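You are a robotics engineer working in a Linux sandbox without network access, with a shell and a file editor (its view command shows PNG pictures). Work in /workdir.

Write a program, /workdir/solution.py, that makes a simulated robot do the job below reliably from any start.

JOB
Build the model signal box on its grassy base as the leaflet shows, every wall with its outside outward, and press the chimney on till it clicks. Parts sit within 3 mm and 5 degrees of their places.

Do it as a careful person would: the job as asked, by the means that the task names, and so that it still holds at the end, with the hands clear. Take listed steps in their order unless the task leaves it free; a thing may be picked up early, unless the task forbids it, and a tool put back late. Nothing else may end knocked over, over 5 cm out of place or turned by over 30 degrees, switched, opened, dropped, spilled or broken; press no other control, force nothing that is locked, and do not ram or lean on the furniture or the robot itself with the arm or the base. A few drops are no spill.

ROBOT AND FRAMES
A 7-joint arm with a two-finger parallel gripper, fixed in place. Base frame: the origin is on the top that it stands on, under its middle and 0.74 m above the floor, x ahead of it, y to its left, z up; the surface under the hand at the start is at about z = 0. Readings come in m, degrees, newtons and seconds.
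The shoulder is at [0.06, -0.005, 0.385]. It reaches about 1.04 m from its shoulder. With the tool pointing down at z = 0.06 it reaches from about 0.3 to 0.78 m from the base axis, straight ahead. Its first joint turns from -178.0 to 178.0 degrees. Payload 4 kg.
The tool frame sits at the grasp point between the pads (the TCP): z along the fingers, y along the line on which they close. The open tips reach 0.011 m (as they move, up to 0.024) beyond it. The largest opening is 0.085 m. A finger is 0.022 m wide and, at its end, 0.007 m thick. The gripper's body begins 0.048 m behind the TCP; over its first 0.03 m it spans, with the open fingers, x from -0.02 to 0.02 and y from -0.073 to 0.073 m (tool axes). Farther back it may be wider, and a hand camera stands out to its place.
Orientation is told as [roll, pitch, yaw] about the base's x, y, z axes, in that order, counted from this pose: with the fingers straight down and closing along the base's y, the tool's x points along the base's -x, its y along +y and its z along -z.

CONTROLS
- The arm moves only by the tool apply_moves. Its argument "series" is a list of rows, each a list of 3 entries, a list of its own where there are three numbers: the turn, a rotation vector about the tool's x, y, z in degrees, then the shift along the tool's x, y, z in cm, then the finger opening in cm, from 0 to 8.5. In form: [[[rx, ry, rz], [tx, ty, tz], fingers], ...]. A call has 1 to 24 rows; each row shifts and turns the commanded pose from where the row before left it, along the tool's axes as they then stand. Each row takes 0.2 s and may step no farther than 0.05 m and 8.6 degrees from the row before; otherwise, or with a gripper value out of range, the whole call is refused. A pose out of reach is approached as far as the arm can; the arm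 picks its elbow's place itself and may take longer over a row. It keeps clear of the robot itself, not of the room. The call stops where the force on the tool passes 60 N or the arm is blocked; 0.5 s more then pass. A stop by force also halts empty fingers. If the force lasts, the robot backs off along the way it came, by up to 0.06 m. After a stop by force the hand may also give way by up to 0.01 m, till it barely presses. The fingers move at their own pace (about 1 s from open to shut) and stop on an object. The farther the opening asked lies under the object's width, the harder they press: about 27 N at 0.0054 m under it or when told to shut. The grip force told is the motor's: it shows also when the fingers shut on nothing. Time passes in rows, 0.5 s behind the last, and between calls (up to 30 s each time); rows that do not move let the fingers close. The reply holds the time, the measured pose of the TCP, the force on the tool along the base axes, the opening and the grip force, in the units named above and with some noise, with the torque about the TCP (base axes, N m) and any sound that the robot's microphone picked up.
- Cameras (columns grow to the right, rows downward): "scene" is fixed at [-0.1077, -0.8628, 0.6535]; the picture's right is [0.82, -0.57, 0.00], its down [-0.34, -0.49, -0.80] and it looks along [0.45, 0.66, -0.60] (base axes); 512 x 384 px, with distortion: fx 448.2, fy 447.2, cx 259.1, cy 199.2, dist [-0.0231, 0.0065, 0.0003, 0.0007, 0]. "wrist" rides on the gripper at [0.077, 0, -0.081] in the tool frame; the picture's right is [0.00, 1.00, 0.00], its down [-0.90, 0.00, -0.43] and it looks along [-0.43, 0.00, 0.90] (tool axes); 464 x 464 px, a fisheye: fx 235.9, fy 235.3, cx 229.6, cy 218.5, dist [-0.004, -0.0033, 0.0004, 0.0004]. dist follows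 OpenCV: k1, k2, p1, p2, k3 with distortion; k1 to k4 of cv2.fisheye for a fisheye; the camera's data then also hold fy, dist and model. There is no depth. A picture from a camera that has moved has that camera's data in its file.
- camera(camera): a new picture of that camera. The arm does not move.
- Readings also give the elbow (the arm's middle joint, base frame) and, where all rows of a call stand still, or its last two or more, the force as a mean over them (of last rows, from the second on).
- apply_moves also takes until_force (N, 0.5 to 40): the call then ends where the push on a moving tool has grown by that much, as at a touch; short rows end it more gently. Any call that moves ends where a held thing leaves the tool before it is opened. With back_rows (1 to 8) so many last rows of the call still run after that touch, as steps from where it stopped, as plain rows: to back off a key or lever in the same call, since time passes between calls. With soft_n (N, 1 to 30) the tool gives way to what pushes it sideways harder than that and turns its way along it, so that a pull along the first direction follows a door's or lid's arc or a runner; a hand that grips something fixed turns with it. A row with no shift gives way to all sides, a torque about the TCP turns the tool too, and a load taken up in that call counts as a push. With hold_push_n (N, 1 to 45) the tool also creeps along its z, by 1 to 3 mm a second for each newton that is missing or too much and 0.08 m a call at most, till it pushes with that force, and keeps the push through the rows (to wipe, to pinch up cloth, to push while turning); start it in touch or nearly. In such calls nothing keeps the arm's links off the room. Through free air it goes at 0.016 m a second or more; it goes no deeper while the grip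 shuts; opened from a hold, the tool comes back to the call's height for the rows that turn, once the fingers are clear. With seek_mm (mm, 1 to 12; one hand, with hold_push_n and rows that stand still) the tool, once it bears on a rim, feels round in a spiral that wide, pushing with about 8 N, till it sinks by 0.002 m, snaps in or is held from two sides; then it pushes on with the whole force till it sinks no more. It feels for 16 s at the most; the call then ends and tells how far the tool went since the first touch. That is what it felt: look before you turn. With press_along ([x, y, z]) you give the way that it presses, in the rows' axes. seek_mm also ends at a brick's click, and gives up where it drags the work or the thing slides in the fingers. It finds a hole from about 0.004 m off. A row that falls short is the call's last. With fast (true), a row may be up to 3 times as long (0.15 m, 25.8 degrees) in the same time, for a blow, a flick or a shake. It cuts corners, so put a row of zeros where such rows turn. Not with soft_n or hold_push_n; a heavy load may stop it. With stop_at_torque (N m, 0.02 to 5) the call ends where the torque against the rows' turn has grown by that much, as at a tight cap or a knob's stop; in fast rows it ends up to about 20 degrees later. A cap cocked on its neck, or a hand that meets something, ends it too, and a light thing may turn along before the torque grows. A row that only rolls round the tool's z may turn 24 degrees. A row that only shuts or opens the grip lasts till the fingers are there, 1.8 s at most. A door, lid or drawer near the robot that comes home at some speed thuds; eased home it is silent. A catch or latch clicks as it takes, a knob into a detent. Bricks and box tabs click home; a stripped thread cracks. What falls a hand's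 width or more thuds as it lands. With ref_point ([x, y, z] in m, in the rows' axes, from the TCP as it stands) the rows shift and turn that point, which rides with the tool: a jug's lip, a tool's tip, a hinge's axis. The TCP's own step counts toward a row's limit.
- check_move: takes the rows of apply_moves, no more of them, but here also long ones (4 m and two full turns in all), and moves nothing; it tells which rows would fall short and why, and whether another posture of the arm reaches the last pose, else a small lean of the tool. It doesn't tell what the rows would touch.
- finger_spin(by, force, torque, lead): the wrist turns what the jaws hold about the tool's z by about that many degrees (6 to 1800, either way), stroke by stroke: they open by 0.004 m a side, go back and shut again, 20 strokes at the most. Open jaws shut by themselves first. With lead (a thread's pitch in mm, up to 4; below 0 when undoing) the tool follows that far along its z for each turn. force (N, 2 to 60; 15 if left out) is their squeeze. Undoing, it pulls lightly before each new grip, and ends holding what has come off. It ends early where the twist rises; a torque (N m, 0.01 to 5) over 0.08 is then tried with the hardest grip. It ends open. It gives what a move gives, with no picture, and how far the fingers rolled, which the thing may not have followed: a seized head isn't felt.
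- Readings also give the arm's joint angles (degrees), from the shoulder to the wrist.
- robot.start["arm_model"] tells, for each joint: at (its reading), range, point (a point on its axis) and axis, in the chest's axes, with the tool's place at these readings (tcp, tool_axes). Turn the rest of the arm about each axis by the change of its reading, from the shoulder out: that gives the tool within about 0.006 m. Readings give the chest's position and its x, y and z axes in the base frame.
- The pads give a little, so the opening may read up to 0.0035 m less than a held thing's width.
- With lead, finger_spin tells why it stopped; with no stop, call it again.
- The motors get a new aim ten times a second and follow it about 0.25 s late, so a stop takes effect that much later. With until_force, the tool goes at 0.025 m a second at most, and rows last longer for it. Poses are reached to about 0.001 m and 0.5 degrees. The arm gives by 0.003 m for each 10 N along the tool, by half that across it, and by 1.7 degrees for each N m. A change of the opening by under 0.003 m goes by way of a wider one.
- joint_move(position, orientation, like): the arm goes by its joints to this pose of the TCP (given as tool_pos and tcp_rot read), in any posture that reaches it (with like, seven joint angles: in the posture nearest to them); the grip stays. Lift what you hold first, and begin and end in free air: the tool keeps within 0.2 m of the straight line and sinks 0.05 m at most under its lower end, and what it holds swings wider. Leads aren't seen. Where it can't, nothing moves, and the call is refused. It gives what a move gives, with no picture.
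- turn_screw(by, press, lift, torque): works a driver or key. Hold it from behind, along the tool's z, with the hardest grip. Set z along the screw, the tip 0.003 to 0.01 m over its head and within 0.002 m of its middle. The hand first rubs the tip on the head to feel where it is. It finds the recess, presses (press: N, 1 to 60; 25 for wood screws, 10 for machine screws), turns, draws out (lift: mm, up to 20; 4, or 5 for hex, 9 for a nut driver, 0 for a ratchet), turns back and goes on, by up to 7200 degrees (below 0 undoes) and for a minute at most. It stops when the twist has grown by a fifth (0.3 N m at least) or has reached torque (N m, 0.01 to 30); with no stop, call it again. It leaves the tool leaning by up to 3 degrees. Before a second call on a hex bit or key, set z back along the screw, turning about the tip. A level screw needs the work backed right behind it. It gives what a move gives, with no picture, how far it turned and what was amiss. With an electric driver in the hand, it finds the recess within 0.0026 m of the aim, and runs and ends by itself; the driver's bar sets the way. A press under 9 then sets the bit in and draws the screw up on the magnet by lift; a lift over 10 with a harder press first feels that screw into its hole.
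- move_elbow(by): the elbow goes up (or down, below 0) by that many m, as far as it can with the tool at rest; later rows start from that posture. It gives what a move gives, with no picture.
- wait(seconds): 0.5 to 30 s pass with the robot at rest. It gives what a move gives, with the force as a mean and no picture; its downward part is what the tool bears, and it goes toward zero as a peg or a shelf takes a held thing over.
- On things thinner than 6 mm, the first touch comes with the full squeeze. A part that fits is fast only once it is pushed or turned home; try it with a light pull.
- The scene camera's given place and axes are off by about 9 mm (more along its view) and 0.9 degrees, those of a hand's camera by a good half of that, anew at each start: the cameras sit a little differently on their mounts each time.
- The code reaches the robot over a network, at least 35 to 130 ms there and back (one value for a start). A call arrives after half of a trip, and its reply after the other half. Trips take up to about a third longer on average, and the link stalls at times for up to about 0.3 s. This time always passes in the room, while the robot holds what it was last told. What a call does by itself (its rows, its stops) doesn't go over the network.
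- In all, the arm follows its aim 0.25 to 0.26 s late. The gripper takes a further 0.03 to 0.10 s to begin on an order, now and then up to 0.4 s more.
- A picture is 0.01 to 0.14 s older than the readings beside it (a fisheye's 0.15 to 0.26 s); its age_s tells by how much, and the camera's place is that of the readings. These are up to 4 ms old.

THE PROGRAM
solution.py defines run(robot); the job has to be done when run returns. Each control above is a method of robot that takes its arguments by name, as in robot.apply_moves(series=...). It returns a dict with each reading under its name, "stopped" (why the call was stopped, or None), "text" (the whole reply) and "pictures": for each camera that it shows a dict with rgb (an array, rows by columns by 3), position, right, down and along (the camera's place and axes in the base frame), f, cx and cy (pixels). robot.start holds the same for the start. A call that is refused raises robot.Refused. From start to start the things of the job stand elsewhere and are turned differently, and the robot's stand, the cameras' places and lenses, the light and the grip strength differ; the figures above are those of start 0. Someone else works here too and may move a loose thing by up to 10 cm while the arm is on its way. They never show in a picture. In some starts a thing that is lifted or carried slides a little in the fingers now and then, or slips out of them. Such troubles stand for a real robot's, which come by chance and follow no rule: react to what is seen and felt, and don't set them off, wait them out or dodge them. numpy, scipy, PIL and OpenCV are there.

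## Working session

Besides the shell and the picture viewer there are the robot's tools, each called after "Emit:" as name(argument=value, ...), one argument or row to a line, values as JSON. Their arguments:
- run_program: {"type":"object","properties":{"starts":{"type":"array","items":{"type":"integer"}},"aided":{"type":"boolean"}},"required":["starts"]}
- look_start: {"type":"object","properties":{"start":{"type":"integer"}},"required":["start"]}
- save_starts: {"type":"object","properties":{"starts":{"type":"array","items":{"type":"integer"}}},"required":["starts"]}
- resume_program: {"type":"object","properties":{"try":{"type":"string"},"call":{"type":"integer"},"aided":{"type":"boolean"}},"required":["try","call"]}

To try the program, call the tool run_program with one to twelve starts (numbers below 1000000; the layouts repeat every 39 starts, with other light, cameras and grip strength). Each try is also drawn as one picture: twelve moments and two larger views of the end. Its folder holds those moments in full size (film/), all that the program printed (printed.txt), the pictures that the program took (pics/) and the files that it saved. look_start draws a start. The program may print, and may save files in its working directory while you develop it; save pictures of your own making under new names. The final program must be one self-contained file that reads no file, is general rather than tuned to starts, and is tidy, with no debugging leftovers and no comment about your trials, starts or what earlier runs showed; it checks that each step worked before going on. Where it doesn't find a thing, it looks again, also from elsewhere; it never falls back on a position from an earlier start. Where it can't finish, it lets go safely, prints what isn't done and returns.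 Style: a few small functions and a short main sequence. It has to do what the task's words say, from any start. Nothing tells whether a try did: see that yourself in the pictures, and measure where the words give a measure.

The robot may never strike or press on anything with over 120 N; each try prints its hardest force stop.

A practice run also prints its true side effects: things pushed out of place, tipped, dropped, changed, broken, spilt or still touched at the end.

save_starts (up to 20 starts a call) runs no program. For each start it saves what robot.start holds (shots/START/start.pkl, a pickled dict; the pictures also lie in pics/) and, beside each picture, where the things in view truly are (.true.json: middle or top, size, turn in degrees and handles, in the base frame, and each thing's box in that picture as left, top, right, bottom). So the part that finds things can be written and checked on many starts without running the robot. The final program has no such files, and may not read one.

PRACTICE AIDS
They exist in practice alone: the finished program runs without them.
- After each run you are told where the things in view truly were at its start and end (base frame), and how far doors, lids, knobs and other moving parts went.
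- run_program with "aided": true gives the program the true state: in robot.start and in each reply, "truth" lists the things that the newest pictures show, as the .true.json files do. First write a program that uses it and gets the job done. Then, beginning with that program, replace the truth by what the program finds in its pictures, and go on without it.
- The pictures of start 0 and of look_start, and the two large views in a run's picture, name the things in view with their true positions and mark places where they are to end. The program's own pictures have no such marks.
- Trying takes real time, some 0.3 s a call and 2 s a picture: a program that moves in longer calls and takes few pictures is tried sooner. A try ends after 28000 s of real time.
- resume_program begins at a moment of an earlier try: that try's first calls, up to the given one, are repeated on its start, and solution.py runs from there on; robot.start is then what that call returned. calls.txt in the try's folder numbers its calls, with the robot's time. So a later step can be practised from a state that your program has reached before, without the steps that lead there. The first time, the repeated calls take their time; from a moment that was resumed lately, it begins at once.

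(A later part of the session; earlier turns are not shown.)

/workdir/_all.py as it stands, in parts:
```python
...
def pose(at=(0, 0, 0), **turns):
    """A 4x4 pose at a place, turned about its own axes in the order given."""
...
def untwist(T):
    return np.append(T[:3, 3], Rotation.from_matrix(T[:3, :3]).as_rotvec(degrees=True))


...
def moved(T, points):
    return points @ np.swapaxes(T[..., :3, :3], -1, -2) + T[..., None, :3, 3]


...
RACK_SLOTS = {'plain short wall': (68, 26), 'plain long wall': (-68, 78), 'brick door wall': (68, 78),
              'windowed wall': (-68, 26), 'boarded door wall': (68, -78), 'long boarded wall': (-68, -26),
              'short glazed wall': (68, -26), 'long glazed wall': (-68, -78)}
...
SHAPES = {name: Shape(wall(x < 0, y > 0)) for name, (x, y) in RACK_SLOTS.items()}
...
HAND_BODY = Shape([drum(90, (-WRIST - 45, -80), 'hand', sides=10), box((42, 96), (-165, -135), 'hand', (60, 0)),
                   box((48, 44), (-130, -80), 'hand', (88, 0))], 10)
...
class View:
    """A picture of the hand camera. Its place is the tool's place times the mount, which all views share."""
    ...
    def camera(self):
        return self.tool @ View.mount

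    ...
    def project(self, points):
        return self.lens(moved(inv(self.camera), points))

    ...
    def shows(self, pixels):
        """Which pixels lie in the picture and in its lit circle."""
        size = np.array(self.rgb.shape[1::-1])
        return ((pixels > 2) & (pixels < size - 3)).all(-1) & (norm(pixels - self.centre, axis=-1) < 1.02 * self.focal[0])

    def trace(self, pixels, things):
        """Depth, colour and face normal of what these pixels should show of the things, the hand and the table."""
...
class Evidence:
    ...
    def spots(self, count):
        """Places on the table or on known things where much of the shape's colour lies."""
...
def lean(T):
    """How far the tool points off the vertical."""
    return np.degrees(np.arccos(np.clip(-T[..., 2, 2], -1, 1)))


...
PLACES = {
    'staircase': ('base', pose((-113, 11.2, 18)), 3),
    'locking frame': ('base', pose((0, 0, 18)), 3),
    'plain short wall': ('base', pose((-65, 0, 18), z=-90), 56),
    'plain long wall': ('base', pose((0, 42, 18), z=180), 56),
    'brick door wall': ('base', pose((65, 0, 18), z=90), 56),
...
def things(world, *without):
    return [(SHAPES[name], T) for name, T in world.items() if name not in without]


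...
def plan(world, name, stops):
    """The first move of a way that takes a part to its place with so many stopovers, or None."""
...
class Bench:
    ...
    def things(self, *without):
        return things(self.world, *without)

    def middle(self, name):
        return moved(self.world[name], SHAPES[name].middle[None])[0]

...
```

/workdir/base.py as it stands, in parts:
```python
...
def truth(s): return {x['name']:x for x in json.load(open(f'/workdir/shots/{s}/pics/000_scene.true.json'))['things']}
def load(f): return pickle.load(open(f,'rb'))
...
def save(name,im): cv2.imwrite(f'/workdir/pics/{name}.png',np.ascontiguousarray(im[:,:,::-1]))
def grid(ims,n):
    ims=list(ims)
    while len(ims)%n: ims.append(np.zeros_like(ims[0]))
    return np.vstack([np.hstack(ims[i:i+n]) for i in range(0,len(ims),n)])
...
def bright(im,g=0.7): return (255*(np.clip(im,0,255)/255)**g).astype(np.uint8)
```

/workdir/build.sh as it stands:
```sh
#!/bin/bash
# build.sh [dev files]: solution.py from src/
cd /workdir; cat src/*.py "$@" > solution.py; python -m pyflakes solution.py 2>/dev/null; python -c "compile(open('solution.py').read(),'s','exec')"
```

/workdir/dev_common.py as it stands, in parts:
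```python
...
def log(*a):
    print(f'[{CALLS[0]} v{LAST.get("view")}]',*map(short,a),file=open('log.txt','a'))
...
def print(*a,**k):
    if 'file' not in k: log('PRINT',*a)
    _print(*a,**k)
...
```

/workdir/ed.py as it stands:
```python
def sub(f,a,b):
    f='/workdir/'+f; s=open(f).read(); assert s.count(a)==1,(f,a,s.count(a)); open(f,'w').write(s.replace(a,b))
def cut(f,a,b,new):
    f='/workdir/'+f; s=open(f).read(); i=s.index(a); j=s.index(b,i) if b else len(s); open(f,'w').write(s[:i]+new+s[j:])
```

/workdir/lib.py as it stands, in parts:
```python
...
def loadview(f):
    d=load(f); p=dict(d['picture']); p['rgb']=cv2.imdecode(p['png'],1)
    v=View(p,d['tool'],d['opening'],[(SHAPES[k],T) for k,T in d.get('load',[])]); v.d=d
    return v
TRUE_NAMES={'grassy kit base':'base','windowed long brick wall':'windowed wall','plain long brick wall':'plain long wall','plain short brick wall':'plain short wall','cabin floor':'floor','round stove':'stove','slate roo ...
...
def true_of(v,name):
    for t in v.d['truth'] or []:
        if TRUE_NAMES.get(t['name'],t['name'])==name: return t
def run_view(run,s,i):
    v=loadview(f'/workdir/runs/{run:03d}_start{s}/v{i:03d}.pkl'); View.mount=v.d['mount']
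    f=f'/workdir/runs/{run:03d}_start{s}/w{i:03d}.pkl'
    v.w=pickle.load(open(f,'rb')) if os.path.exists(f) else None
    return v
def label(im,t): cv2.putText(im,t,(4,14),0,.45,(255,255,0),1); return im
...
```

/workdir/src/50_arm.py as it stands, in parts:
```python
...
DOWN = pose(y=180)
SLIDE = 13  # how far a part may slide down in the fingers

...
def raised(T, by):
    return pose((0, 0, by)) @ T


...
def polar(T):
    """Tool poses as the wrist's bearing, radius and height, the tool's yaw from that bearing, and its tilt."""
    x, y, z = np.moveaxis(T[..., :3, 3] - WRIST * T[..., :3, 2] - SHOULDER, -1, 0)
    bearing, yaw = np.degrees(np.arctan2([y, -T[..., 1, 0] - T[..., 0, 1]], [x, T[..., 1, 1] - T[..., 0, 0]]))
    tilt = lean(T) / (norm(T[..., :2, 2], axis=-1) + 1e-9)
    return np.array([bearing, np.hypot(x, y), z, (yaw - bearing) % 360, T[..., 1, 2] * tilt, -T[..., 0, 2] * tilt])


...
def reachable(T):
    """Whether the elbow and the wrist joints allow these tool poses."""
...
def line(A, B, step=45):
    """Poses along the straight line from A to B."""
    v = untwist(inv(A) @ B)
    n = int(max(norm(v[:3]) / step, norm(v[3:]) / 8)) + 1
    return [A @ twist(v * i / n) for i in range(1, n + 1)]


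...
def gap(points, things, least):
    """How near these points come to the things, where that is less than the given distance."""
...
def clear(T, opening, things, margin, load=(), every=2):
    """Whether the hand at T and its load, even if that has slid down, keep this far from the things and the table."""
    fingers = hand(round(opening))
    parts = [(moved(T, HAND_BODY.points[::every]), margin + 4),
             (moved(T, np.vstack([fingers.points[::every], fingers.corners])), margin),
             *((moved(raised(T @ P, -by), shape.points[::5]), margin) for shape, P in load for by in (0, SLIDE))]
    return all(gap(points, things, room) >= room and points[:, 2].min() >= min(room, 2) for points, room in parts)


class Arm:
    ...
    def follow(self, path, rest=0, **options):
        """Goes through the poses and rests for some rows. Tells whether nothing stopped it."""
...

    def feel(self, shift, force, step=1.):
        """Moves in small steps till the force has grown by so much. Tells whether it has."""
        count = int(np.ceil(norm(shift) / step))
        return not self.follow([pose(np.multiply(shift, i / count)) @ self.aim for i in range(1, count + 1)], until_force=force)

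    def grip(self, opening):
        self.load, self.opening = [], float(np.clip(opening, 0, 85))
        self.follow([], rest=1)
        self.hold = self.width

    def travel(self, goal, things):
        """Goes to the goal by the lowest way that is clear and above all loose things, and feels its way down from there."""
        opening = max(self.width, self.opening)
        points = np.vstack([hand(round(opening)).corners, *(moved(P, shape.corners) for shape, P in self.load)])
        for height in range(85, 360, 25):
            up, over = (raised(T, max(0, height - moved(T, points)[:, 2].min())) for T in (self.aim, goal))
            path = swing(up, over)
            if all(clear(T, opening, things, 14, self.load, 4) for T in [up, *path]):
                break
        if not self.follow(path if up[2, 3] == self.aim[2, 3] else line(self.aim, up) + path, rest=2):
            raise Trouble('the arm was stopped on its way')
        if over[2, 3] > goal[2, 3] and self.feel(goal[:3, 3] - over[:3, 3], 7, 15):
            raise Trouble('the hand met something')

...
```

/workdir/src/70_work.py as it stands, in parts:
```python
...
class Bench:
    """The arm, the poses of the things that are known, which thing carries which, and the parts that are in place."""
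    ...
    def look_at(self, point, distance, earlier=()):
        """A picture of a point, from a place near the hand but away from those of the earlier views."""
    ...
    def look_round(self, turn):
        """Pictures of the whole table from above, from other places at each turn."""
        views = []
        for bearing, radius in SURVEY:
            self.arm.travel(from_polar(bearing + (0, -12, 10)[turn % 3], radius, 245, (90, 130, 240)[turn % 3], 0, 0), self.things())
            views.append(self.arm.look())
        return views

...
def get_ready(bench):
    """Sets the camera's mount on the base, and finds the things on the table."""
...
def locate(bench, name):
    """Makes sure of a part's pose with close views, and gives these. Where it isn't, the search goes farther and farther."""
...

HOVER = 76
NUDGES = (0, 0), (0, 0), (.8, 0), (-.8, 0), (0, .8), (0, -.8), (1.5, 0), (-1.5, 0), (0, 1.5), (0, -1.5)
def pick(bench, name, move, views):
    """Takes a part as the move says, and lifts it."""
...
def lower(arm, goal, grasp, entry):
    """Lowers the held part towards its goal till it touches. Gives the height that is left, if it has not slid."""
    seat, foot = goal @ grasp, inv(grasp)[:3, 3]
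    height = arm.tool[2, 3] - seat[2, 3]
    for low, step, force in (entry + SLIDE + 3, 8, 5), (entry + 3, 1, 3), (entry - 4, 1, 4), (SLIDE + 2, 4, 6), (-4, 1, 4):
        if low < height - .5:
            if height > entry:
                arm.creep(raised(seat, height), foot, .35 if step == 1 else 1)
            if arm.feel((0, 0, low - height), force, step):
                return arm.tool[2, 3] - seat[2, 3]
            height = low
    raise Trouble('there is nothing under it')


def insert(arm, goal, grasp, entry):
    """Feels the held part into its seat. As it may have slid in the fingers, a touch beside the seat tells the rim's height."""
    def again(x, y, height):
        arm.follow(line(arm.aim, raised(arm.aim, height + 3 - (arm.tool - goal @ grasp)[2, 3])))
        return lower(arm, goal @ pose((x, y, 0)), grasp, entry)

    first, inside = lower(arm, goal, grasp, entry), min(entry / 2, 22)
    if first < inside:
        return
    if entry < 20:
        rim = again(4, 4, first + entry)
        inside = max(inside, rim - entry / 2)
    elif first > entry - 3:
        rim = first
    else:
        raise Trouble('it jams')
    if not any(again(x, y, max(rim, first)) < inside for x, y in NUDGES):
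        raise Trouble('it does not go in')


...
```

```bash
cd /workdir && grep -E "=====|lower|PRINT|seated|fit_edges|HEARD|STOPPED" runs/014_start1/log.txt | cut -c1-120 | sed 's/fit_edges.*, \([0-9.]*\))/e\1/; s/\[[0-9]* v[0-9]*\] //; s/lower ->/L/' | tr '\n' ' ' | sed 's/=====/\n=====/g'
```

```text
===== 0 staircase time 38.90 cpu 75 L 17.70 L 20.30 L 17.60 e0.33 seated staircase -> False L 1.41 e0.71 seated staircase -> True 
===== 1 locking frame time 163.40 cpu 85 L 0.10 e0.67 seated locking frame -> True 
===== 2 plain short wall time 204.30 cpu 87 L 0.11 e0.73 seated plain short wall -> True 
===== 3 plain long wall time 254.30 cpu 90 L 59.51 L 59.11 L 55.81 L 55.51 L 59.51 L 55.91 L 59.51 L 55.61 L 60.91 L 55.51 L 59.11 PRINT plain long wall: it does not go in L 0.01 L 0.10 e0.81 seated plain long wall -> True 
===== 4 brick door wall time 498.70 cpu 96 L -0.13 e0.56 seated brick door wall -> True 
===== 5 windowed wall time 543.40 cpu 98 L -0.39 e0.70 seated windowed wall -> True 
===== 6 floor time 589.60 cpu 100 L 0.20 e0.69 seated floor -> True 
===== 7 stove time 635.80 cpu 104 L -0.04 e0.67 seated stove -> True 
===== 8 lever frame time 684.60 cpu 105 L 1.72 L 3.13 L 1.72 L 1.62 e0.60 seated lever frame -> True 
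===== 9 boarded door wall time 769.40 cpu 108 L 50.09 L 50.19 L 50.09 L 50.09 L 49.79 L 49.89 L 49.89 L 49.89 L 49.80 L 50.00 L 50.09 PRINT boarded door wall: it does not go in L 0.03 L 0.06 e0.51 seated boarded door wall -> True 
===== 10 long boarded wall time 968.00 cpu 112 L 0.28 e0.77 seated long boarded wall -> True 
===== 11 short glazed wall time 1021.50 cpu 114 L 0.15 e0.65 seated short glazed wall -> True 
===== 12 long glazed wall time 1066.90 cpu 116 L 49.98 L 49.88 L 49.88 L 49.88 L 49.78 L 49.78 L 49.78 L 49.68 L -0.12 e0.76 seated long glazed wall -> True 
===== 13 roof time 1170.70 cpu 117 L 0.31 e0.73 seated roof -> True 
===== 14 chimney time 1220.40 cpu 120 HEARD snap L -0.10 e0.52 seated chimney -> True 
===== end time 1265.50 cpu 121 
```

```bash
cd /workdir && sed -n '97,107p' runs/014_start3/replies.txt | cut -c1-420; tail -12 runs/013_start3/printed.txt | cut -c1-200; grep -n "left the tool\|thud" runs/01[34]_start*/replies.txt | cut -c1-260; grep -B6 -A6 "it has slipped" runs/014_start12/log.txt | cut -c1-200 | grep -v "slide " | head -20
```

```text
97 apply_moves {'series': (8, [0.33, -0.23, 31.65], 1.7), 'until_force': 5} -> time: 188.0 | tool_pos: [0.3102, 0.0846, 0.0589] | tcp_rot: [-0.2, -0.3, 89.9] | ft_force: [0.0, -0.6, -0.7] | torque: [-0.02, -0.01, 0.01] | gripper_width: 0.0171 | gripper_force: 0.0 |     
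98 apply_moves {'series': (1, [0.0, -0.0, 0.0], 0.0)} -> time: 189.2 | tool_pos: [0.3103, 0.0847, 0.0589] | tcp_rot: [-0.2, -0.3, 90.0] | ft_force: [-0.4, 0.8, -0.1] | mean force: [-0.12, 0.07, -0.01] | torque: [-0.02, -0.04, 0.0] | gripper_width: 0.0049 | gripper_force: 27.4 |     
99 apply_moves {'series': (5, [-0.01, -0.14, -40.0], 0.0)} -> time: 190.8 | tool_pos: [0.3098, 0.0848, 0.0986] | tcp_rot: [-0.2, -0.3, 90.0] | ft_force: [0.9, 0.8, -0.1] | torque: [0.0, 0.05, 0.0] | gripper_width: 0.0049 | gripper_force: 27.6 |     
100 apply_moves {'series': (15, [130.53, -123.74, -64.33], 0.0)} -> time: 194.5 | tool_pos: [0.3216, -0.0969, 0.1625] | tcp_rot: [0.0, -0.6, 2.9] | ft_force: [-0.3, 0.1, -0.6] | mean force: [-0.3, -0.34, 0.04] | torque: [0.01, 0.01, -0.01] | gripper_width: 0.0049 | gripper_force: 27.3 |     
101 apply_moves {'series': (2, [0.08, -0.0, 16.0], 0.0), 'until_force': 7} -> time: 196.0 | tool_pos: [0.3217, -0.0968, 0.1504] | tcp_rot: [0.1, -0.7, 2.9] | ft_force: [0.7, 0.1, 0.2] | torque: [0.01, -0.07, 0.0] | gripper_width: 0.0049 | gripper_force: 27.0 |      stopped in row 2: the force on the tool changed by as much as was asked; the commanded pose now lies on the row's line, as far along as the tool got
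102 apply_moves {'series': (2, [0.0, -0.0, 0.0], 0.0)} -> time: 197.0 | tool_pos: [0.3217, -0.0968, 0.1504] | tcp_rot: [0.1, -0.7, 2.9] | ft_force: [0.7, -0.6, -0.5] | mean force: [0.79, 0.24, -0.14] | torque: [-0.02, -0.01, 0.0] | gripper_width: 0.0049 | gripper_force: 27.3 |     
103 apply_moves {'series': (4, [-0.49, 0.07, -40.0], 0.0), 'until_force': 10} -> time: 199.3 | tool_pos: [0.3209, -0.0962, 0.1904] | tcp_rot: [0.1, -0.6, 3.0] | ft_force: [-0.6, 0.5, -0.5] | torque: [0.01, 0.0, 0.02] | gripper_width: 0.0049 | gripper_force: 27.4 |     
104 apply_moves {'series': (16, [-23.06, -102.25, -129.45], 0.0)} -> time: 203.1 | tool_pos: [0.4318, -0.1485, 0.3204] | tcp_rot: [0.4, -0.2, 108.1] | ft_force: [0.1, 0.1, 0.4] | mean force: [0.37, -0.45, 0.29] | torque: [0.01, -0.01, -0.03] | gripper_width: 0.0049 | gripper_force: 27.3 |     
105 camera {'camera': 'wrist'} -> taken
106 apply_moves {'series': (12, [393.1, 84.98, -0.0], 0.0)} -> time: 205.3 | tool_pos: [0.4222, -0.3682, 0.3202] | tcp_rot: [0.6, -0.1, 84.5] | ft_force: [-0.9, 0.0, -0.2] | torque: [0.08, -0.06, 0.0] | gripper_width: 0.0001 | gripper_force: 21.7 |      heard: thud | stopped in row 8: the held thing left the tool; the commanded pose is now the measured one
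107 apply_moves {'series': (2, [0.0, 0.0, 0.0], 0.0)} -> time: 206.3 | tool_pos: [0.4247, -0.3649, 0.3207] | tcp_rot: [0.5, -0.1, 84.9] | ft_force: [0.2, 0.6, 0.2] | mean force: [-0.47, 0.15, -0.37] | torque: [-0.02, 0.0, -0.01] | gripper_width: 0.0001 | gripper_force: 21.0 |     
[95 v16] down [-0.45  0.31  4.23  0.1  -0.04 -0.21] [0.1, -0.1, -0.8] [-0.04, 0.01, -0.02] True
Traceback (most recent call last):
  File "solution.py", line 1073, in run
    put(bench,name,*pick(bench,name))
    ~~~^^^^^^^^^^^^^^^^^^^^^^^^^^^^^^
  File "solution.py", line 1015, in put
    raise Trouble('it does not go in')
<run_path>.Trouble: it does not go in
[95 v16] w a turn about the tool's z of: [190.0, -310.0]
chest position: [-0.0001, -0.0, 0.3848]
chest axes: [[1.0, 0.0, 0.0], [0.0, 1.0, 0.0], [0.0, 0.0, 1.0]]
stopped in row 4: the force on the tool changed by as much as was asked; the commanded pose now lies on the row's line, as far along as the tool got
runs/013_start12/replies.txt:96:96 apply_moves {'series': (24, [-70.64, 331.29, -53.44], 0.0)} -> time: 189.7 | tool_pos: [0.3647, 0.2878, 0.1065] | tcp_rot: [0.6, 0.0, -90.0] | ft_force: [1.7, 1.3, 1.7] | torque: [-0.11, 0.1, 0.01] | gripper_width: 0.0001 | g
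runs/014_start12/replies.txt:143:143 apply_moves {'series': (17, [-237.88, -328.85, -71.46], 0.0)} -> time: 246.3 | tool_pos: [0.2971, -0.2586, 0.1453] | tcp_rot: [0.1, 0.1, 104.0] | ft_force: [-0.2, 0.0, -0.5] | torque: [0.05, -0.02, -0.02] | gripper_width: 0
runs/014_start3/replies.txt:106:106 apply_moves {'series': (12, [393.1, 84.98, -0.0], 0.0)} -> time: 205.3 | tool_pos: [0.4222, -0.3682, 0.3202] | tcp_rot: [0.6, -0.1, 84.5] | ft_force: [-0.9, 0.0, -0.2] | torque: [0.08, -0.06, 0.0] | gripper_width: 0.0001 | g
[134 v22] settle locking frame -> S(c2.88 e0.84 [  71.31 -494.14    0.      0.      0.    132.12])
[134 v22] plan locking frame 0 -> Move(grasp [ -0.     0.    32.59   0.   180.     0.  ] w18.2 o30.2 r30.2 lean 0/0 goal [304.32 -99.66  18.     0.     0.    87.18])
[137 v23] judged -> S(c3.04 e0.81 [  71.4  -494.11    0.      0.      0.    132.02])
[142 v23] pick locking frame -> None
[143 v23] HEARD thud
[143 v23] STOPPED stopped in row 12: the held thing left the tool; the commanded pose is now the measured one
[143 v23] put locking frame True TROUBLE it has slipped
[143 v23] PRINT locking frame: it has slipped
```

```bash
cd /workdir && cat > t.py <<'E'
from lib import *
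ims=[]
for i in (19,20,21,27,28,35):
    v=run_view(14,3,i); t=true_of(v,'plain short wall'); print(i,t and (t['centre'],t['yaw'],t['tilt']), true_of(v,'roof') and true_of(v,'roof')['centre'])
    ims.append(label(bright(v.rgb),str(i)))
save('a',grid(ims,3))
E
python t.py
```

```text
19 ([0.31, 0.102, 0.034], -90.0, 0) [0.354, -0.366, 0.03]
20 ([0.426, -0.135, 0.271], -72.0, 2) [0.354, -0.366, 0.03]
21 ([0.45, -0.278, 0.013], -93.0, 91) [0.35, -0.371, 0.03]
27 ([0.45, -0.278, 0.013], -93.0, 91) [0.35, -0.371, 0.03]
28 ([0.45, -0.278, 0.013], -93.0, 91) [0.35, -0.371, 0.03]
35 ([0.45, -0.278, 0.013], -93.0, 91) [0.35, -0.371, 0.03]
```

View /workdir/pics/a.png

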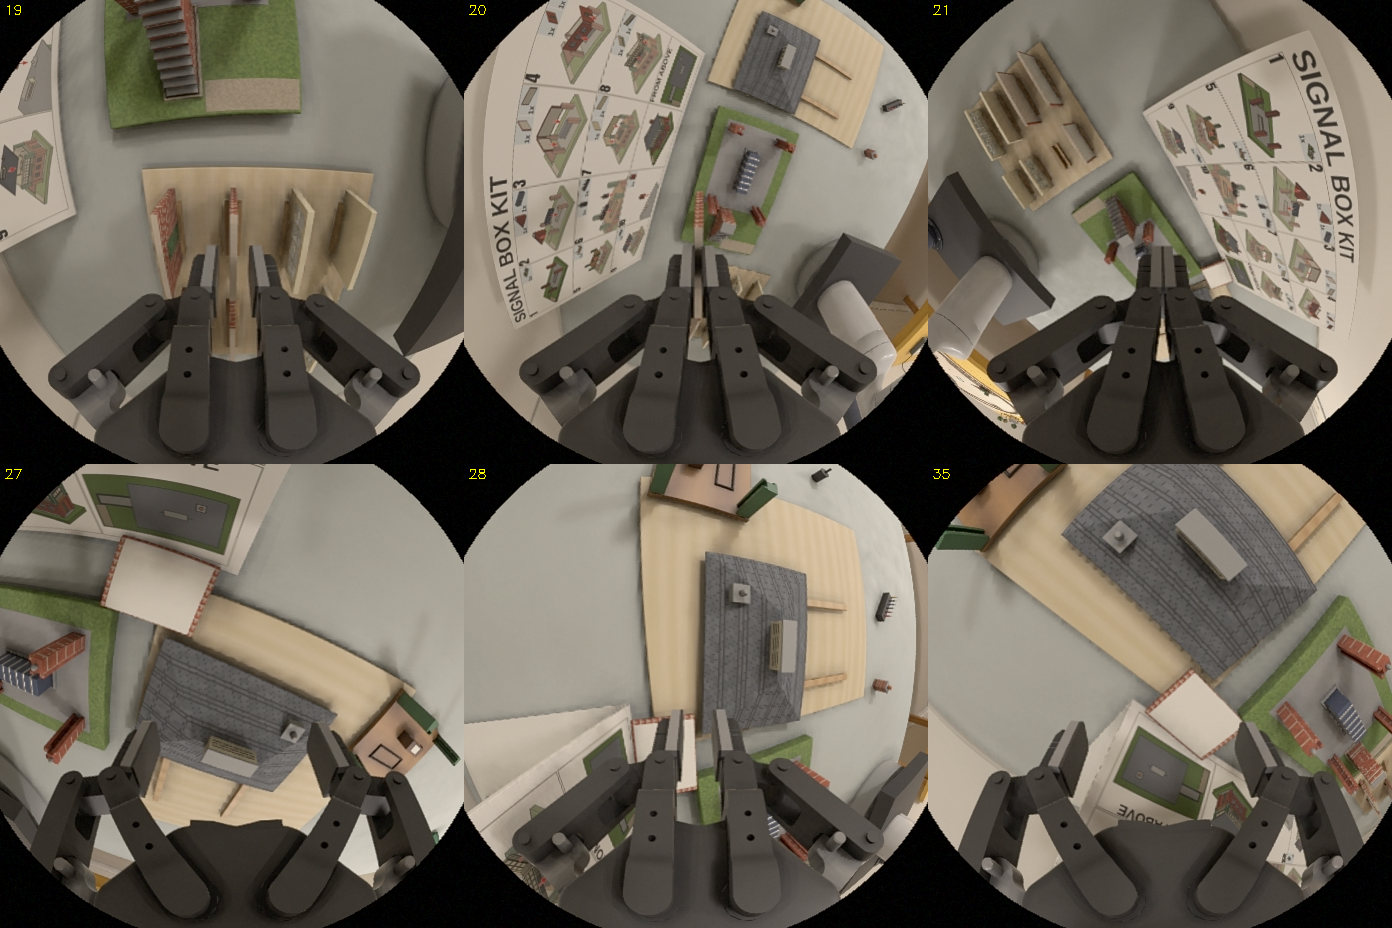

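```bash
cd /workdir && cat > slides.py <<'E'
from lib import *
def rows(r,s):
    fs=sorted(glob.glob(f'runs/{r:03d}_start{s}/v*.pkl')); D=[load(f) for f in fs]; tr=lambda d,n:next((t for t in d['truth'] or [] if TRUE_NAMES.get(t['name'],t['name'])==n),None)
    last=None
    for i,d in enumerate(D):
        if d['load']:
            n,P=d['load'][0]; t=tr(d,n)
            if not t: continue
            T=d['tool']@P; c=moved(T,SHAPES[n].middle[None])[0]; e=(np.array(t['centre'])*1000-c)@T[:3,:3]
            if norm(e)>1.6 or t['tilt']>2:
                if last is None or last[0]!=n or norm(e-last[1])>1.5: print(f'{s} v{i} {n}: in-hand error (part axes) {e.round(1)} tilt {t["tilt"]} lean {lean(d["tool"]):.0f} t={d["time"]}')
            last=(n,e)
        else: last=None
    seen={}
    for i,d in enumerate(D):
        for t in d['truth'] or []:
            n=TRUE_NAMES.get(t['name'],t['name']); c=np.array(t['centre'])*1000
            cur=[k for k in PLACES if k not in d['built']][:1]
            if n in seen and norm(c-seen[n][0])>2.5 and n not in cur and not (n in d['built'] and n not in seen[n][2]): print(f'{s} v{seen[n][1]}-{i} MOVED {n} by {(c-seen[n][0]).round()} yaw {t["yaw"]-seen[n][3]:.0f} (at {cur}) t={d["time"]}')
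            seen[n]=(c,i,d['built'],t['yaw'])
if __name__=='__main__':
    for s in map(int,sys.argv[2:]): rows(int(sys.argv[1]),s)
E
python slides.py 14 1 3 5 12
```

```text
1 v12 staircase: in-hand error (part axes) [ 2.7  0.  -7.8] tilt 21 lean 24 t=95.1
1 v29 plain long wall: in-hand error (part axes) [-4.2  0.4 -0. ] tilt 0 lean 0 t=278.1
1 v63 boarded door wall: in-hand error (part axes) [-4.4 -0.3 -0. ] tilt 0 lean 0 t=793.6
1 v77 long boarded wall: in-hand error (part axes) [ 1.4 -0.4 -0.8] tilt 0 lean 0 t=991.3
1 v85 long glazed wall: in-hand error (part axes) [ 2.1 -0.6  0.1] tilt 0 lean 24 t=1089.1
3 v16 locking frame: in-hand error (part axes) [ 0.3  0.5 -4.3] tilt 0 lean 0 t=141.4
3 v20 plain short wall: in-hand error (part axes) [  3.   -1.  -24.5] tilt 2 lean 0 t=203.1
3 v13-14 MOVED roof by [-39.   9.   0.] yaw 0 (at ['locking frame']) t=125.2
3 v20-21 MOVED roof by [-4. -5.  0.] yaw -5 (at ['plain short wall']) t=213.6
5 v36 floor: in-hand error (part axes) [ 1.8 -0.4 -9.7] tilt 4 lean 0 t=406.3
12 v16 staircase: in-hand error (part axes) [-1.1 -0.1 -2.3] tilt 1 lean 0 t=136.3
12 v54 floor: in-hand error (part axes) [-0.7  0.2 -7.4] tilt 0 lean 0 t=602.3
```

```bash
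cd /workdir && grep settle_wall runs/014_start1/log.txt | cut -c1-140; cat > t.py <<'E'
from lib import *
ims=[]
for i,n in ((27,'plain long wall'),(28,'plain long wall'),(61,'boarded door wall'),(62,'boarded door wall')):
    v=run_view(14,1,i); t=true_of(v,n); print(i,t['centre'],t['yaw'],t['tilt'],untwist(v.d['world'][n]))
E
python t.py; grep -n -A8 "^1[0-9][0-9] camera" runs/014_start1/replies.txt | grep -B3 -A3 "0.0)} -> time: 26[0-9]" | cut -c1-250 | head -20
```

```text
[108 v23] settle_wall plain short wall -> S(c3.47 e0.76 [312.13 284.81   6.     0.16  -0.15 -87.35])
[110 v24] settle_wall plain short wall -> S(c3.43 e0.78 [312.1  284.81   6.01   0.13  -0.13 -87.4 ])
[139 v27] settle_wall plain long wall -> S(c3.06 e0.80 [357.26 421.95   6.     0.28  -0.27 -87.37])
[141 v28] settle_wall plain long wall -> S(c3.01 e0.49 [356.83 418.7    6.01  -0.2    0.19 -87.36])
[291 v37] settle_wall plain long wall -> S(c3.50 e0.80 [310.82 289.59   6.    -0.43   0.41 -87.48])
[293 v38] settle_wall plain long wall -> S(c3.54 e0.83 [310.83 289.74   6.    -0.43   0.42 -87.59])
[325 v41] settle_wall brick door wall -> S(c2.99 e0.79 [362.95 286.81   6.     0.17  -0.14 -87.4 ])
[327 v42] settle_wall brick door wall -> S(c3.00 e0.61 [363.3  286.9    6.07   0.35  -0.33 -87.14])
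[354 v45] settle_wall windowed wall -> S(c3.66 e0.70 [306.04 419.97   6.     0.48  -0.47 -87.42])
[356 v46] settle_wall windowed wall -> S(c3.61 e0.69 [305.73 420.14   6.01   0.17  -0.18 -87.44])
[506 v61] settle_wall boarded door wall -> S(c0.51 e0.87 [207.49 279.86   6.     0.08  -0.07 -87.42])
[508 v62] settle_wall boarded door wall -> S(c0.80 e0.58 [207.94 275.82   6.02   0.1   -0.09 -87.84])
[618 v71] settle_wall boarded door wall -> S(c1.11 e0.60 [311.97 289.51   6.    -0.23   0.22 -87.2 ])
[620 v72] settle_wall boarded door wall -> S(c0.91 e0.79 [312.42 289.05   5.99   0.01  -0.01 -87.46])
[649 v75] settle_wall long boarded wall -> S(c1.05 e0.82 [254.7  419.62   6.01   0.74  -0.7  -87.36])
[651 v76] settle_wall long boarded wall -> S(c0.92 e0.83 [254.82 419.56   6.04   0.81  -0.76 -87.4 ])
[685 v79] settle_wall short glazed wall -> S(c1.05 e0.80 [259.95 282.37   5.99  -0.06   0.06 -87.39])
[687 v80] settle_wall short glazed wall -> S(c0.90 e0.71 [259.85 282.37   5.98  -0.1    0.11 -87.48])
[715 v83] settle_wall long glazed wall -> S(c1.34 e0.78 [201.92 415.79   6.    -0.37   0.36 -87.43])
[718 v84] settle_wall long glazed wall -> S(c1.33 e0.80 [202.09 418.13   6.    -0.09   0.1  -87.54])
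27 [0.357, 0.423, 0.034] -87.0 0 [357.06 423.17   6.     0.     0.   -87.41]
28 [0.357, 0.423, 0.034] -87.0 0 [357.26 421.95   6.     0.28  -0.27 -87.37]
61 [0.208, 0.28, 0.031] -87.0 0 [207.29 280.24   6.     0.     0.   -87.48]
62 [0.208, 0.28, 0.031] -87.0 0 [207.49 279.86   6.     0.08  -0.07 -87.42]
143-143 apply_moves {'series': (2, [0.7, 0.33, 0.98], 1.7)} -> time: 263.9 | tool_pos: [0.3569, 0.419, 0.0904] | tcp_rot: [-0.3, 0.2, -87.5] | ft_force: [-0.8, 0.3, -0.3] | torque: [0.02, -0.04, -0.02] | gripper_width: 0.0168 | gripper_force: 0.1 |  
144-144 apply_moves {'series': (8, [-0.29, 0.44, 31.57], 1.7), 'until_force': 5} -> time: 266.2 | tool_pos: [0.358, 0.4196, 0.0588] | tcp_rot: [-0.5, -0.2, -87.5] | ft_force: [0.3, -0.3, 0.2] | torque: [0.01, -0.01, 0.0] | gripper_width: 0.0168 | gri
145-145 apply_moves {'series': (2, [-0.85, -0.98, -0.02], 1.7)} -> time: 267.2 | tool_pos: [0.3566, 0.4188, 0.0586] | tcp_rot: [-0.5, -0.2, -87.5] | ft_force: [0.1, -0.1, -0.3] | torque: [-0.01, -0.05, -0.02] | gripper_width: 0.0168 | gripper_force: 
146-146 apply_moves {'series': (1, [-0.0, -0.0, 0.0], 0.0)} -> time: 268.5 | tool_pos: [0.3569, 0.4189, 0.0586] | tcp_rot: [-0.4, -0.1, -87.5] | ft_force: [0.8, 0.7, 0.8] | mean force: [0.1, -0.07, 0.04] | torque: [0.01, -0.02, 0.0] | gripper_width: 
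147-147 apply_moves {'series': (4, [-0.01, -0.37, -40.0], 0.0)} -> time: 269.9 | tool_pos: [0.356, 0.4185, 0.0989] | tcp_rot: [-0.5, -0.2, -87.5] | ft_force: [0.5, -0.2, -0.8] | torque: [-0.02, 0.01, 0.02] | gripper_width: 0.0049 | gripper_force: 23.
148-148 apply_moves {'series': (24, [-92.01, 311.62, -64.36], 0.0)} -> time: 275.4 | tool_pos: [0.3528, 0.0517, 0.1628] | tcp_rot: [0.3, 0.1, 100.2] | ft_force: [0.8, -0.2, -0.7] | torque: [0.02, 0.0, -0.01] | gripper_width: 0.0049 | gripper_force: 2
149-149 apply_moves {'series': (3, [10.08, 10.04, -0.01], 0.0)} -> time: 276.7 | tool_pos: [0.3454, 0.0399, 0.1631] | tcp_rot: [0.2, 0.0, 92.5] | ft_force: [0.3, 0.6, -1.5] | mean force: [-0.05, -0.28, -0.29] | torque: [0.01, 0.02, -0.03] | gripper_w
--
```

```bash
cd /workdir
cat > tex.py <<'E'
from lib import *
def face(v,W,n,side,z=4):
    S=SHAPES[n]; L,H=np.ptp(S.bounds,axis=0)[[0,2]]
    x,h=np.meshgrid((np.arange(-L/2,L/2,1/z)+.5/z)*(1 if side<0 else -1),np.arange(H,0,-1/z)-.5/z)
    P=moved(W[n],np.stack([x,x*0+side*2.5,h],-1).reshape(-1,3)); eye=v.camera[:3,3]; uv=v.project(P)
    nrm=W[n][:3,1]*side; d=norm(P-eye,axis=1); q=((eye-P)@nrm)/d**3
    if q.mean()<=0: return None,0
    s=slice(None,None,23); dep=v.trace(uv[s],things(W))[0]; vis=(dep>d[s]-2)&v.shows(uv[s])
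    im=cv2.remap(v.rgb,uv.reshape(*x.shape,2).astype(np.float32),None,cv2.INTER_CUBIC)
    return im,(q[s]*vis).mean()*vis.mean()**2
if __name__=='__main__':
  best={}
  for r,s in (14,5),(14,12),(14,1),(13,4),(13,9):
    for f in sorted(glob.glob(f'runs/{r:03d}_start{s}/v*.pkl'))[10:]:
        v=loadview(f); View.mount=v.d['mount']; W={k:T for k,T in v.d['world'].items() if k in SHAPES}
        for n in RACK_SLOTS:
            if n in W:
                for side in (-1,1):
                    im,q=face(v,W,n,side,1)
                    if q>best.get((n,side),(0,))[0]: best[n,side]=(q,f)
  rows=[]
  for n in RACK_SLOTS:
    ims=[]
    for side in (-1,1):
        v=loadview(best[n,side][1]); View.mount=v.d['mount']; W={k:T for k,T in v.d['world'].items() if k in SHAPES}
        im=bright(face(v,W,n,side,3)[0]); c=np.zeros((175,375,3),np.uint8); c[:im.shape[0],:im.shape[1]]=im; rows.append(label(c,f'{n} {"out" if side<0 else "in"}'))
  save('a',grid(rows,4))
E
python tex.py
```

```text
(no output)
```

View /workdir/pics/a.png

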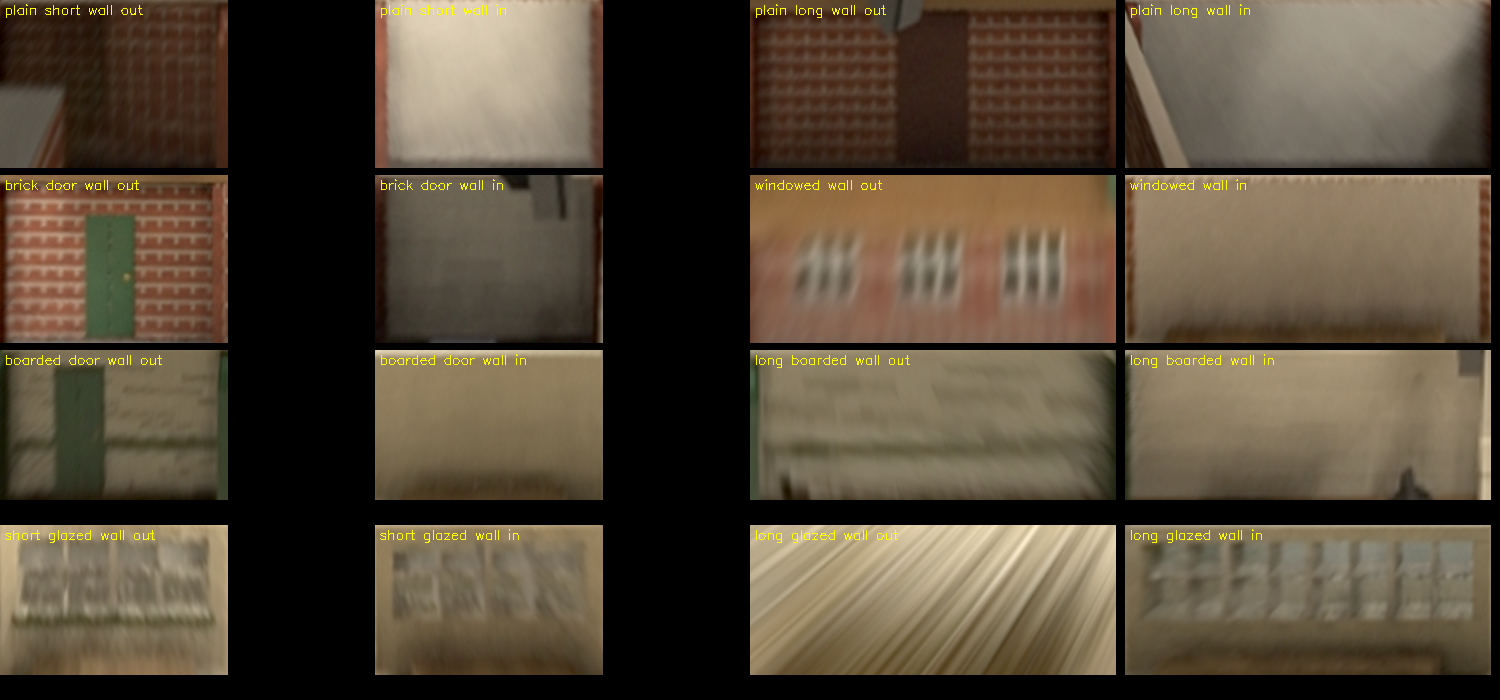

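```bash
cd /workdir && python - <<'E'
from ed import *
sub('src/50_arm.py',"SLIDE = 13 ","SLIDE = 26 ")
cut('src/50_arm.py',"    parts = [(moved(T, HAND_BODY","    return all(gap","""    parts = [(moved(T, HAND_BODY.points[::every]), margin + 4),
             (moved(T, np.vstack([fingers.points[::every], fingers.corners])), margin),
             *((moved(raised(T @ P, -by), shape.points[::5]), room) for shape, P in load for by, room in ((0, margin), (SLIDE, 1)))]
""")
sub('src/50_arm.py',"def feel(self, shift, force, step=1.):","def feel(self, shift, force, step=1., rest=0):")
sub('src/50_arm.py',"        return not self.follow([pose(np.multiply(shift, i / count)) @ self.aim for i in range(1, count + 1)], until_force=force)",
"        path = [pose(np.multiply(shift, i / count)) @ self.aim for i in range(1, count + 1)]\n        return not self.follow(path, rest, until_force=force)")
sub('src/50_arm.py',"self.feel(goal[:3, 3] - over[:3, 3], 7, 15)","self.feel(goal[:3, 3] - over[:3, 3], 7, 15, rest=2)")
sub('src/50_arm.py',"range(85, 360, 25)","range(82, 360, 12)")
sub('src/70_work.py',"HOVER = 76","HOVER = 58 + SLIDE")
sub('src/70_work.py',"(entry + SLIDE + 3, 8, 5), (entry + 3, 1, 3), (entry - 4, 1, 4), (SLIDE + 2, 4, 6), (-4, 1, 4):","(entry + SLIDE + 2, 8, 5), (entry + 3, 1.5, 3), (entry - 4, 1, 4), (SLIDE + 2, 4, 6), (3, 1.5, 4), (-4, 1, 4):")
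sub('src/70_work.py',"foot, .35 if step == 1 else 1)","foot, .35 if step < 2 else 1)")
sub('src/70_work.py',"min(entry / 2, 22)","entry / 2 if entry < 20 else SLIDE + 2")
E
cat > dev_drop.py <<'E'


def _run(robot):
    bench=Bench(robot); get_ready(bench); arm=bench.arm; sign=1 if bench.world['base'][0,3]>320 else -1; spots=[]
    for name in RACK_SLOTS:
        try:
            views=locate(bench,name); move=plan(bench.world,name,0) or plan(bench.world,name,1); pick(bench,name,move,views)
            ring=np.array([(0,0,10)]+[pose(z=a)[:3,:3]@(60,0,10) for a in range(0,360,30)])
            cand=[np.array((x,y,0.)) for x in range(100,601,20) for y in range(-680,681,20) if 360<np.hypot(x-60,y)<660 and gap(ring+(x,y,0),bench.things(),35)==35 and all(norm(np.subtract((x,y,0),p))>135 for p in spots)]
            spot=min(cand,key=lambda p:norm(p-(300,300,0))); spots.append(spot)
            G=next(T for T in (pose(spot+(0,0,8),z=a,x=sign*25)@pose((0,-sign*15,0))@bench.move.grasp for a in range(0,360,20)) if reachable(T) and abs(polar(T)[3]-160)<100)
            arm.travel(G,bench.things()); arm.grip(60); bench.move=None; arm.follow(line(arm.aim,raised(arm.aim,80)))
            vs=[]
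            for d in 150,150,220: vs.append(bench.look_at(spot,d,vs))
            log('dropped',name,spot)
        except Trouble as e: log('trouble',e); arm.load=[]; bench.move=None
    bench.look_round(0)
E
./build.sh dev_common.py dev_drop.py
```

```text
(no output)
```

Emit:
run_program(
  starts=[3,5],
  aided=true,
)

```text
start 3: the program ran to its end; ended at 311 s after 133 calls; force stops 0; side effects: cabin upper front is still touched; picture: runs/015_start3/film.png
truly, at the start (base frame, m): grassy kit base middle [0.342, -0.124, 0.04], turned -87.0 degrees; windowed long brick wall middle [0.31, 0.238, 0.034], turned -90.0 degrees; plain long brick wall middle [0.362, 0.239, 0.034], turned -90.0 degrees; plain short brick wall middle [0.31, 0.102, 0.034], turned -90.0 degrees; brick door wall middle [0.362, 0.103, 0.034], turned -90.0 degrees; long glazed wall middle [0.206, 0.238, 0.031], turned -90.0 degrees; long boarded wall middle [0.258, 0.238, 0.031], turned -90.0 degrees; boarded door wall middle [0.206, 0.102, 0.031], turned -90.0 degrees; short glazed wall middle [0.258, 0.102, 0.031], turned -90.0 degrees; locking frame middle [0.219, -0.528, 0.019], turned 153.0 degrees; cabin floor middle [0.385, -0.58, 0.032], turned -102.0 degrees; lever frame middle [0.078, -0.429, 0.014], turned -133.0 degrees; round stove middle [0.209, -0.621, 0.018], turned 107.0 degrees; slate roof middle [0.393, -0.375, 0.03], turned -90.0 degrees; brick staircase middle [0.181, -0.234, 0.031], turned 95.0 degrees; brick chimney middle [0.099, -0.298, 0.018], turned 137.0 degrees
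truly, at the end (base frame, m): grassy kit base middle [0.288, -0.13, 0.04], turned -88.0 degrees; windowed long brick wall middle [0.516, 0.286, 0.003], turned 108.0 degrees; plain long brick wall middle [0.172, 0.444, 0.003], turned 139.0 degrees; plain short brick wall middle [0.321, 0.435, 0.003], turned 120.0 degrees; brick door wall middle [0.444, 0.392, 0.003], turned 0.0 degrees; long glazed wall middle [0.207, 0.238, 0.071], turned -90.0 degrees; long boarded wall middle [0.258, 0.238, 0.031], turned -90.0 degrees; boarded door wall middle [0.206, 0.102, 0.031], turned -90.0 degrees; short glazed wall middle [0.126, -0.637, 0.003], turned 100.0 degrees; locking frame middle [0.219, -0.528, 0.019], turned 153.0 degrees; cabin floor middle [0.385, -0.58, 0.032], turned -102.0 degrees; lever frame middle [0.078, -0.429, 0.014], turned -133.0 degrees; round stove middle [0.209, -0.621, 0.018], turned 107.0 degrees; slate roof middle [0.393, -0.375, 0.03], turned -90.0 degrees; brick staircase middle [0.181, -0.234, 0.031], turned 95.0 degrees; brick chimney middle [0.099, -0.298, 0.018], turned 137.0 degrees
CRASH ValueError('min() iterable argument is empty')

start 5: the program ran to its end; ended at 325 s after 142 calls; force stops 0; side effects: cabin upper back is still touched; picture: runs/015_start5/film.png
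truly, at the start (base frame, m): grassy kit base middle [0.302, -0.12, 0.04], turned -80.0 degrees; windowed long brick wall middle [0.311, 0.236, 0.034], turned -90.0 degrees; plain long brick wall middle [0.363, 0.236, 0.034], turned -90.0 degrees; plain short brick wall middle [0.311, 0.1, 0.034], turned -90.0 degrees; brick door wall middle [0.363, 0.1, 0.034], turned -90.0 degrees; long glazed wall middle [0.207, 0.236, 0.031], turned -90.0 degrees; long boarded wall middle [0.259, 0.236, 0.031], turned -90.0 degrees; boarded door wall middle [0.207, 0.1, 0.031], turned -90.0 degrees; short glazed wall middle [0.259, 0.1, 0.031], turned -90.0 degrees; locking frame middle [0.27, -0.631, 0.013], turned -71.0 degrees; cabin floor middle [0.252, -0.37, 0.041], turned -90.0 degrees; lever frame middle [0.454, -0.501, 0.02], turned -84.0 degrees; round stove middle [0.091, -0.436, 0.018], turned -30.0 degrees; slate roof middle [0.393, -0.375, 0.03], turned -90.0 degrees; brick staircase middle [0.316, -0.516, 0.037], turned -180.0 degrees; brick chimney middle [0.279, -0.569, 0.018], turned -128.0 degrees
truly, at the end (base frame, m): grassy kit base middle [0.302, -0.12, 0.04], turned -80.0 degrees; windowed long brick wall middle [0.545, -0.321, 0.003], turned 40.0 degrees; plain long brick wall middle [0.438, 0.365, 0.003], turned 120.0 degrees; plain short brick wall middle [0.285, 0.399, 0.003], turned 139.0 degrees; brick door wall middle [0.203, 0.477, 0.003], turned -6.0 degrees; long glazed wall middle [0.207, 0.236, 0.031], turned -90.0 degrees; long boarded wall middle [0.259, 0.236, 0.071], turned -90.0 degrees; boarded door wall middle [0.086, -0.673, 0.003], turned 5.0 degrees; short glazed wall middle [0.259, 0.1, 0.031], turned -90.0 degrees; locking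 frame middle [0.27, -0.631, 0.013], turned -71.0 degrees; cabin floor middle [0.252, -0.37, 0.041], turned -90.0 degrees; lever frame middle [0.454, -0.501, 0.02], turned -84.0 degrees; round stove middle [0.091, -0.436, 0.018], turned -30.0 degrees; slate roof middle [0.393, -0.375, 0.03], turned -90.0 degrees; brick staircase middle [0.316, -0.516, 0.037], turned -180.0 degrees; brick chimney middle [0.279, -0.569, 0.018], turned -128.0 degrees
CRASH ValueError('min() iterable argument is empty')
```

```bash
cd /workdir && grep -h "dropped\|trouble" runs/015_start*/log.txt | cut -c1-100; cat > t.py <<'E'
from lib import *
ims=[]
for s in 3,5:
    for m in re.finditer(r'v(\d+)\] dropped (.*) \[',open(f'runs/015_start{s}/log.txt').read()):
        n=m[2]; i=int(m[1])-2; v=run_view(15,s,i); t=true_of(v,n)
        if not t: continue
        S=SHAPES[n]; L,H=np.ptp(S.bounds,axis=0)[[0,2]]; T=pose(np.array(t['centre'])*1000,z=t['yaw']); z=2.5
        x,y=np.meshgrid(np.arange(-72,72,1/z),np.arange(40,-40,-1/z)); P=moved(T,np.stack([x,y,x*0+2.5],-1).reshape(-1,3))
        ims.append(label(cv2.remap(v.rgb,v.project(P).reshape(*x.shape,2).astype(np.float32),None,cv2.INTER_CUBIC),f'{s} {n}'))
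save('a',grid(ims,4))
E
python t.py
```

```text
[43 v14] dropped plain short wall [300. 420.   0.]
[64 v19] dropped plain long wall [160. 420.   0.]
[86 v24] dropped brick door wall [440. 420.   0.]
[96 v26] trouble the arm was stopped on its way
[97 v26] trouble the arm was stopped on its way
[98 v26] trouble the arm was stopped on its way
[121 v31] dropped short glazed wall [ 100. -640.    0.]
[48 v14] dropped plain short wall [300. 420.   0.]
[77 v19] dropped plain long wall [460. 380.   0.]
[89 v21] trouble the arm was stopped on its way
[110 v26] dropped windowed wall [ 560. -340.    0.]
[128 v29] trouble it has slipped
```

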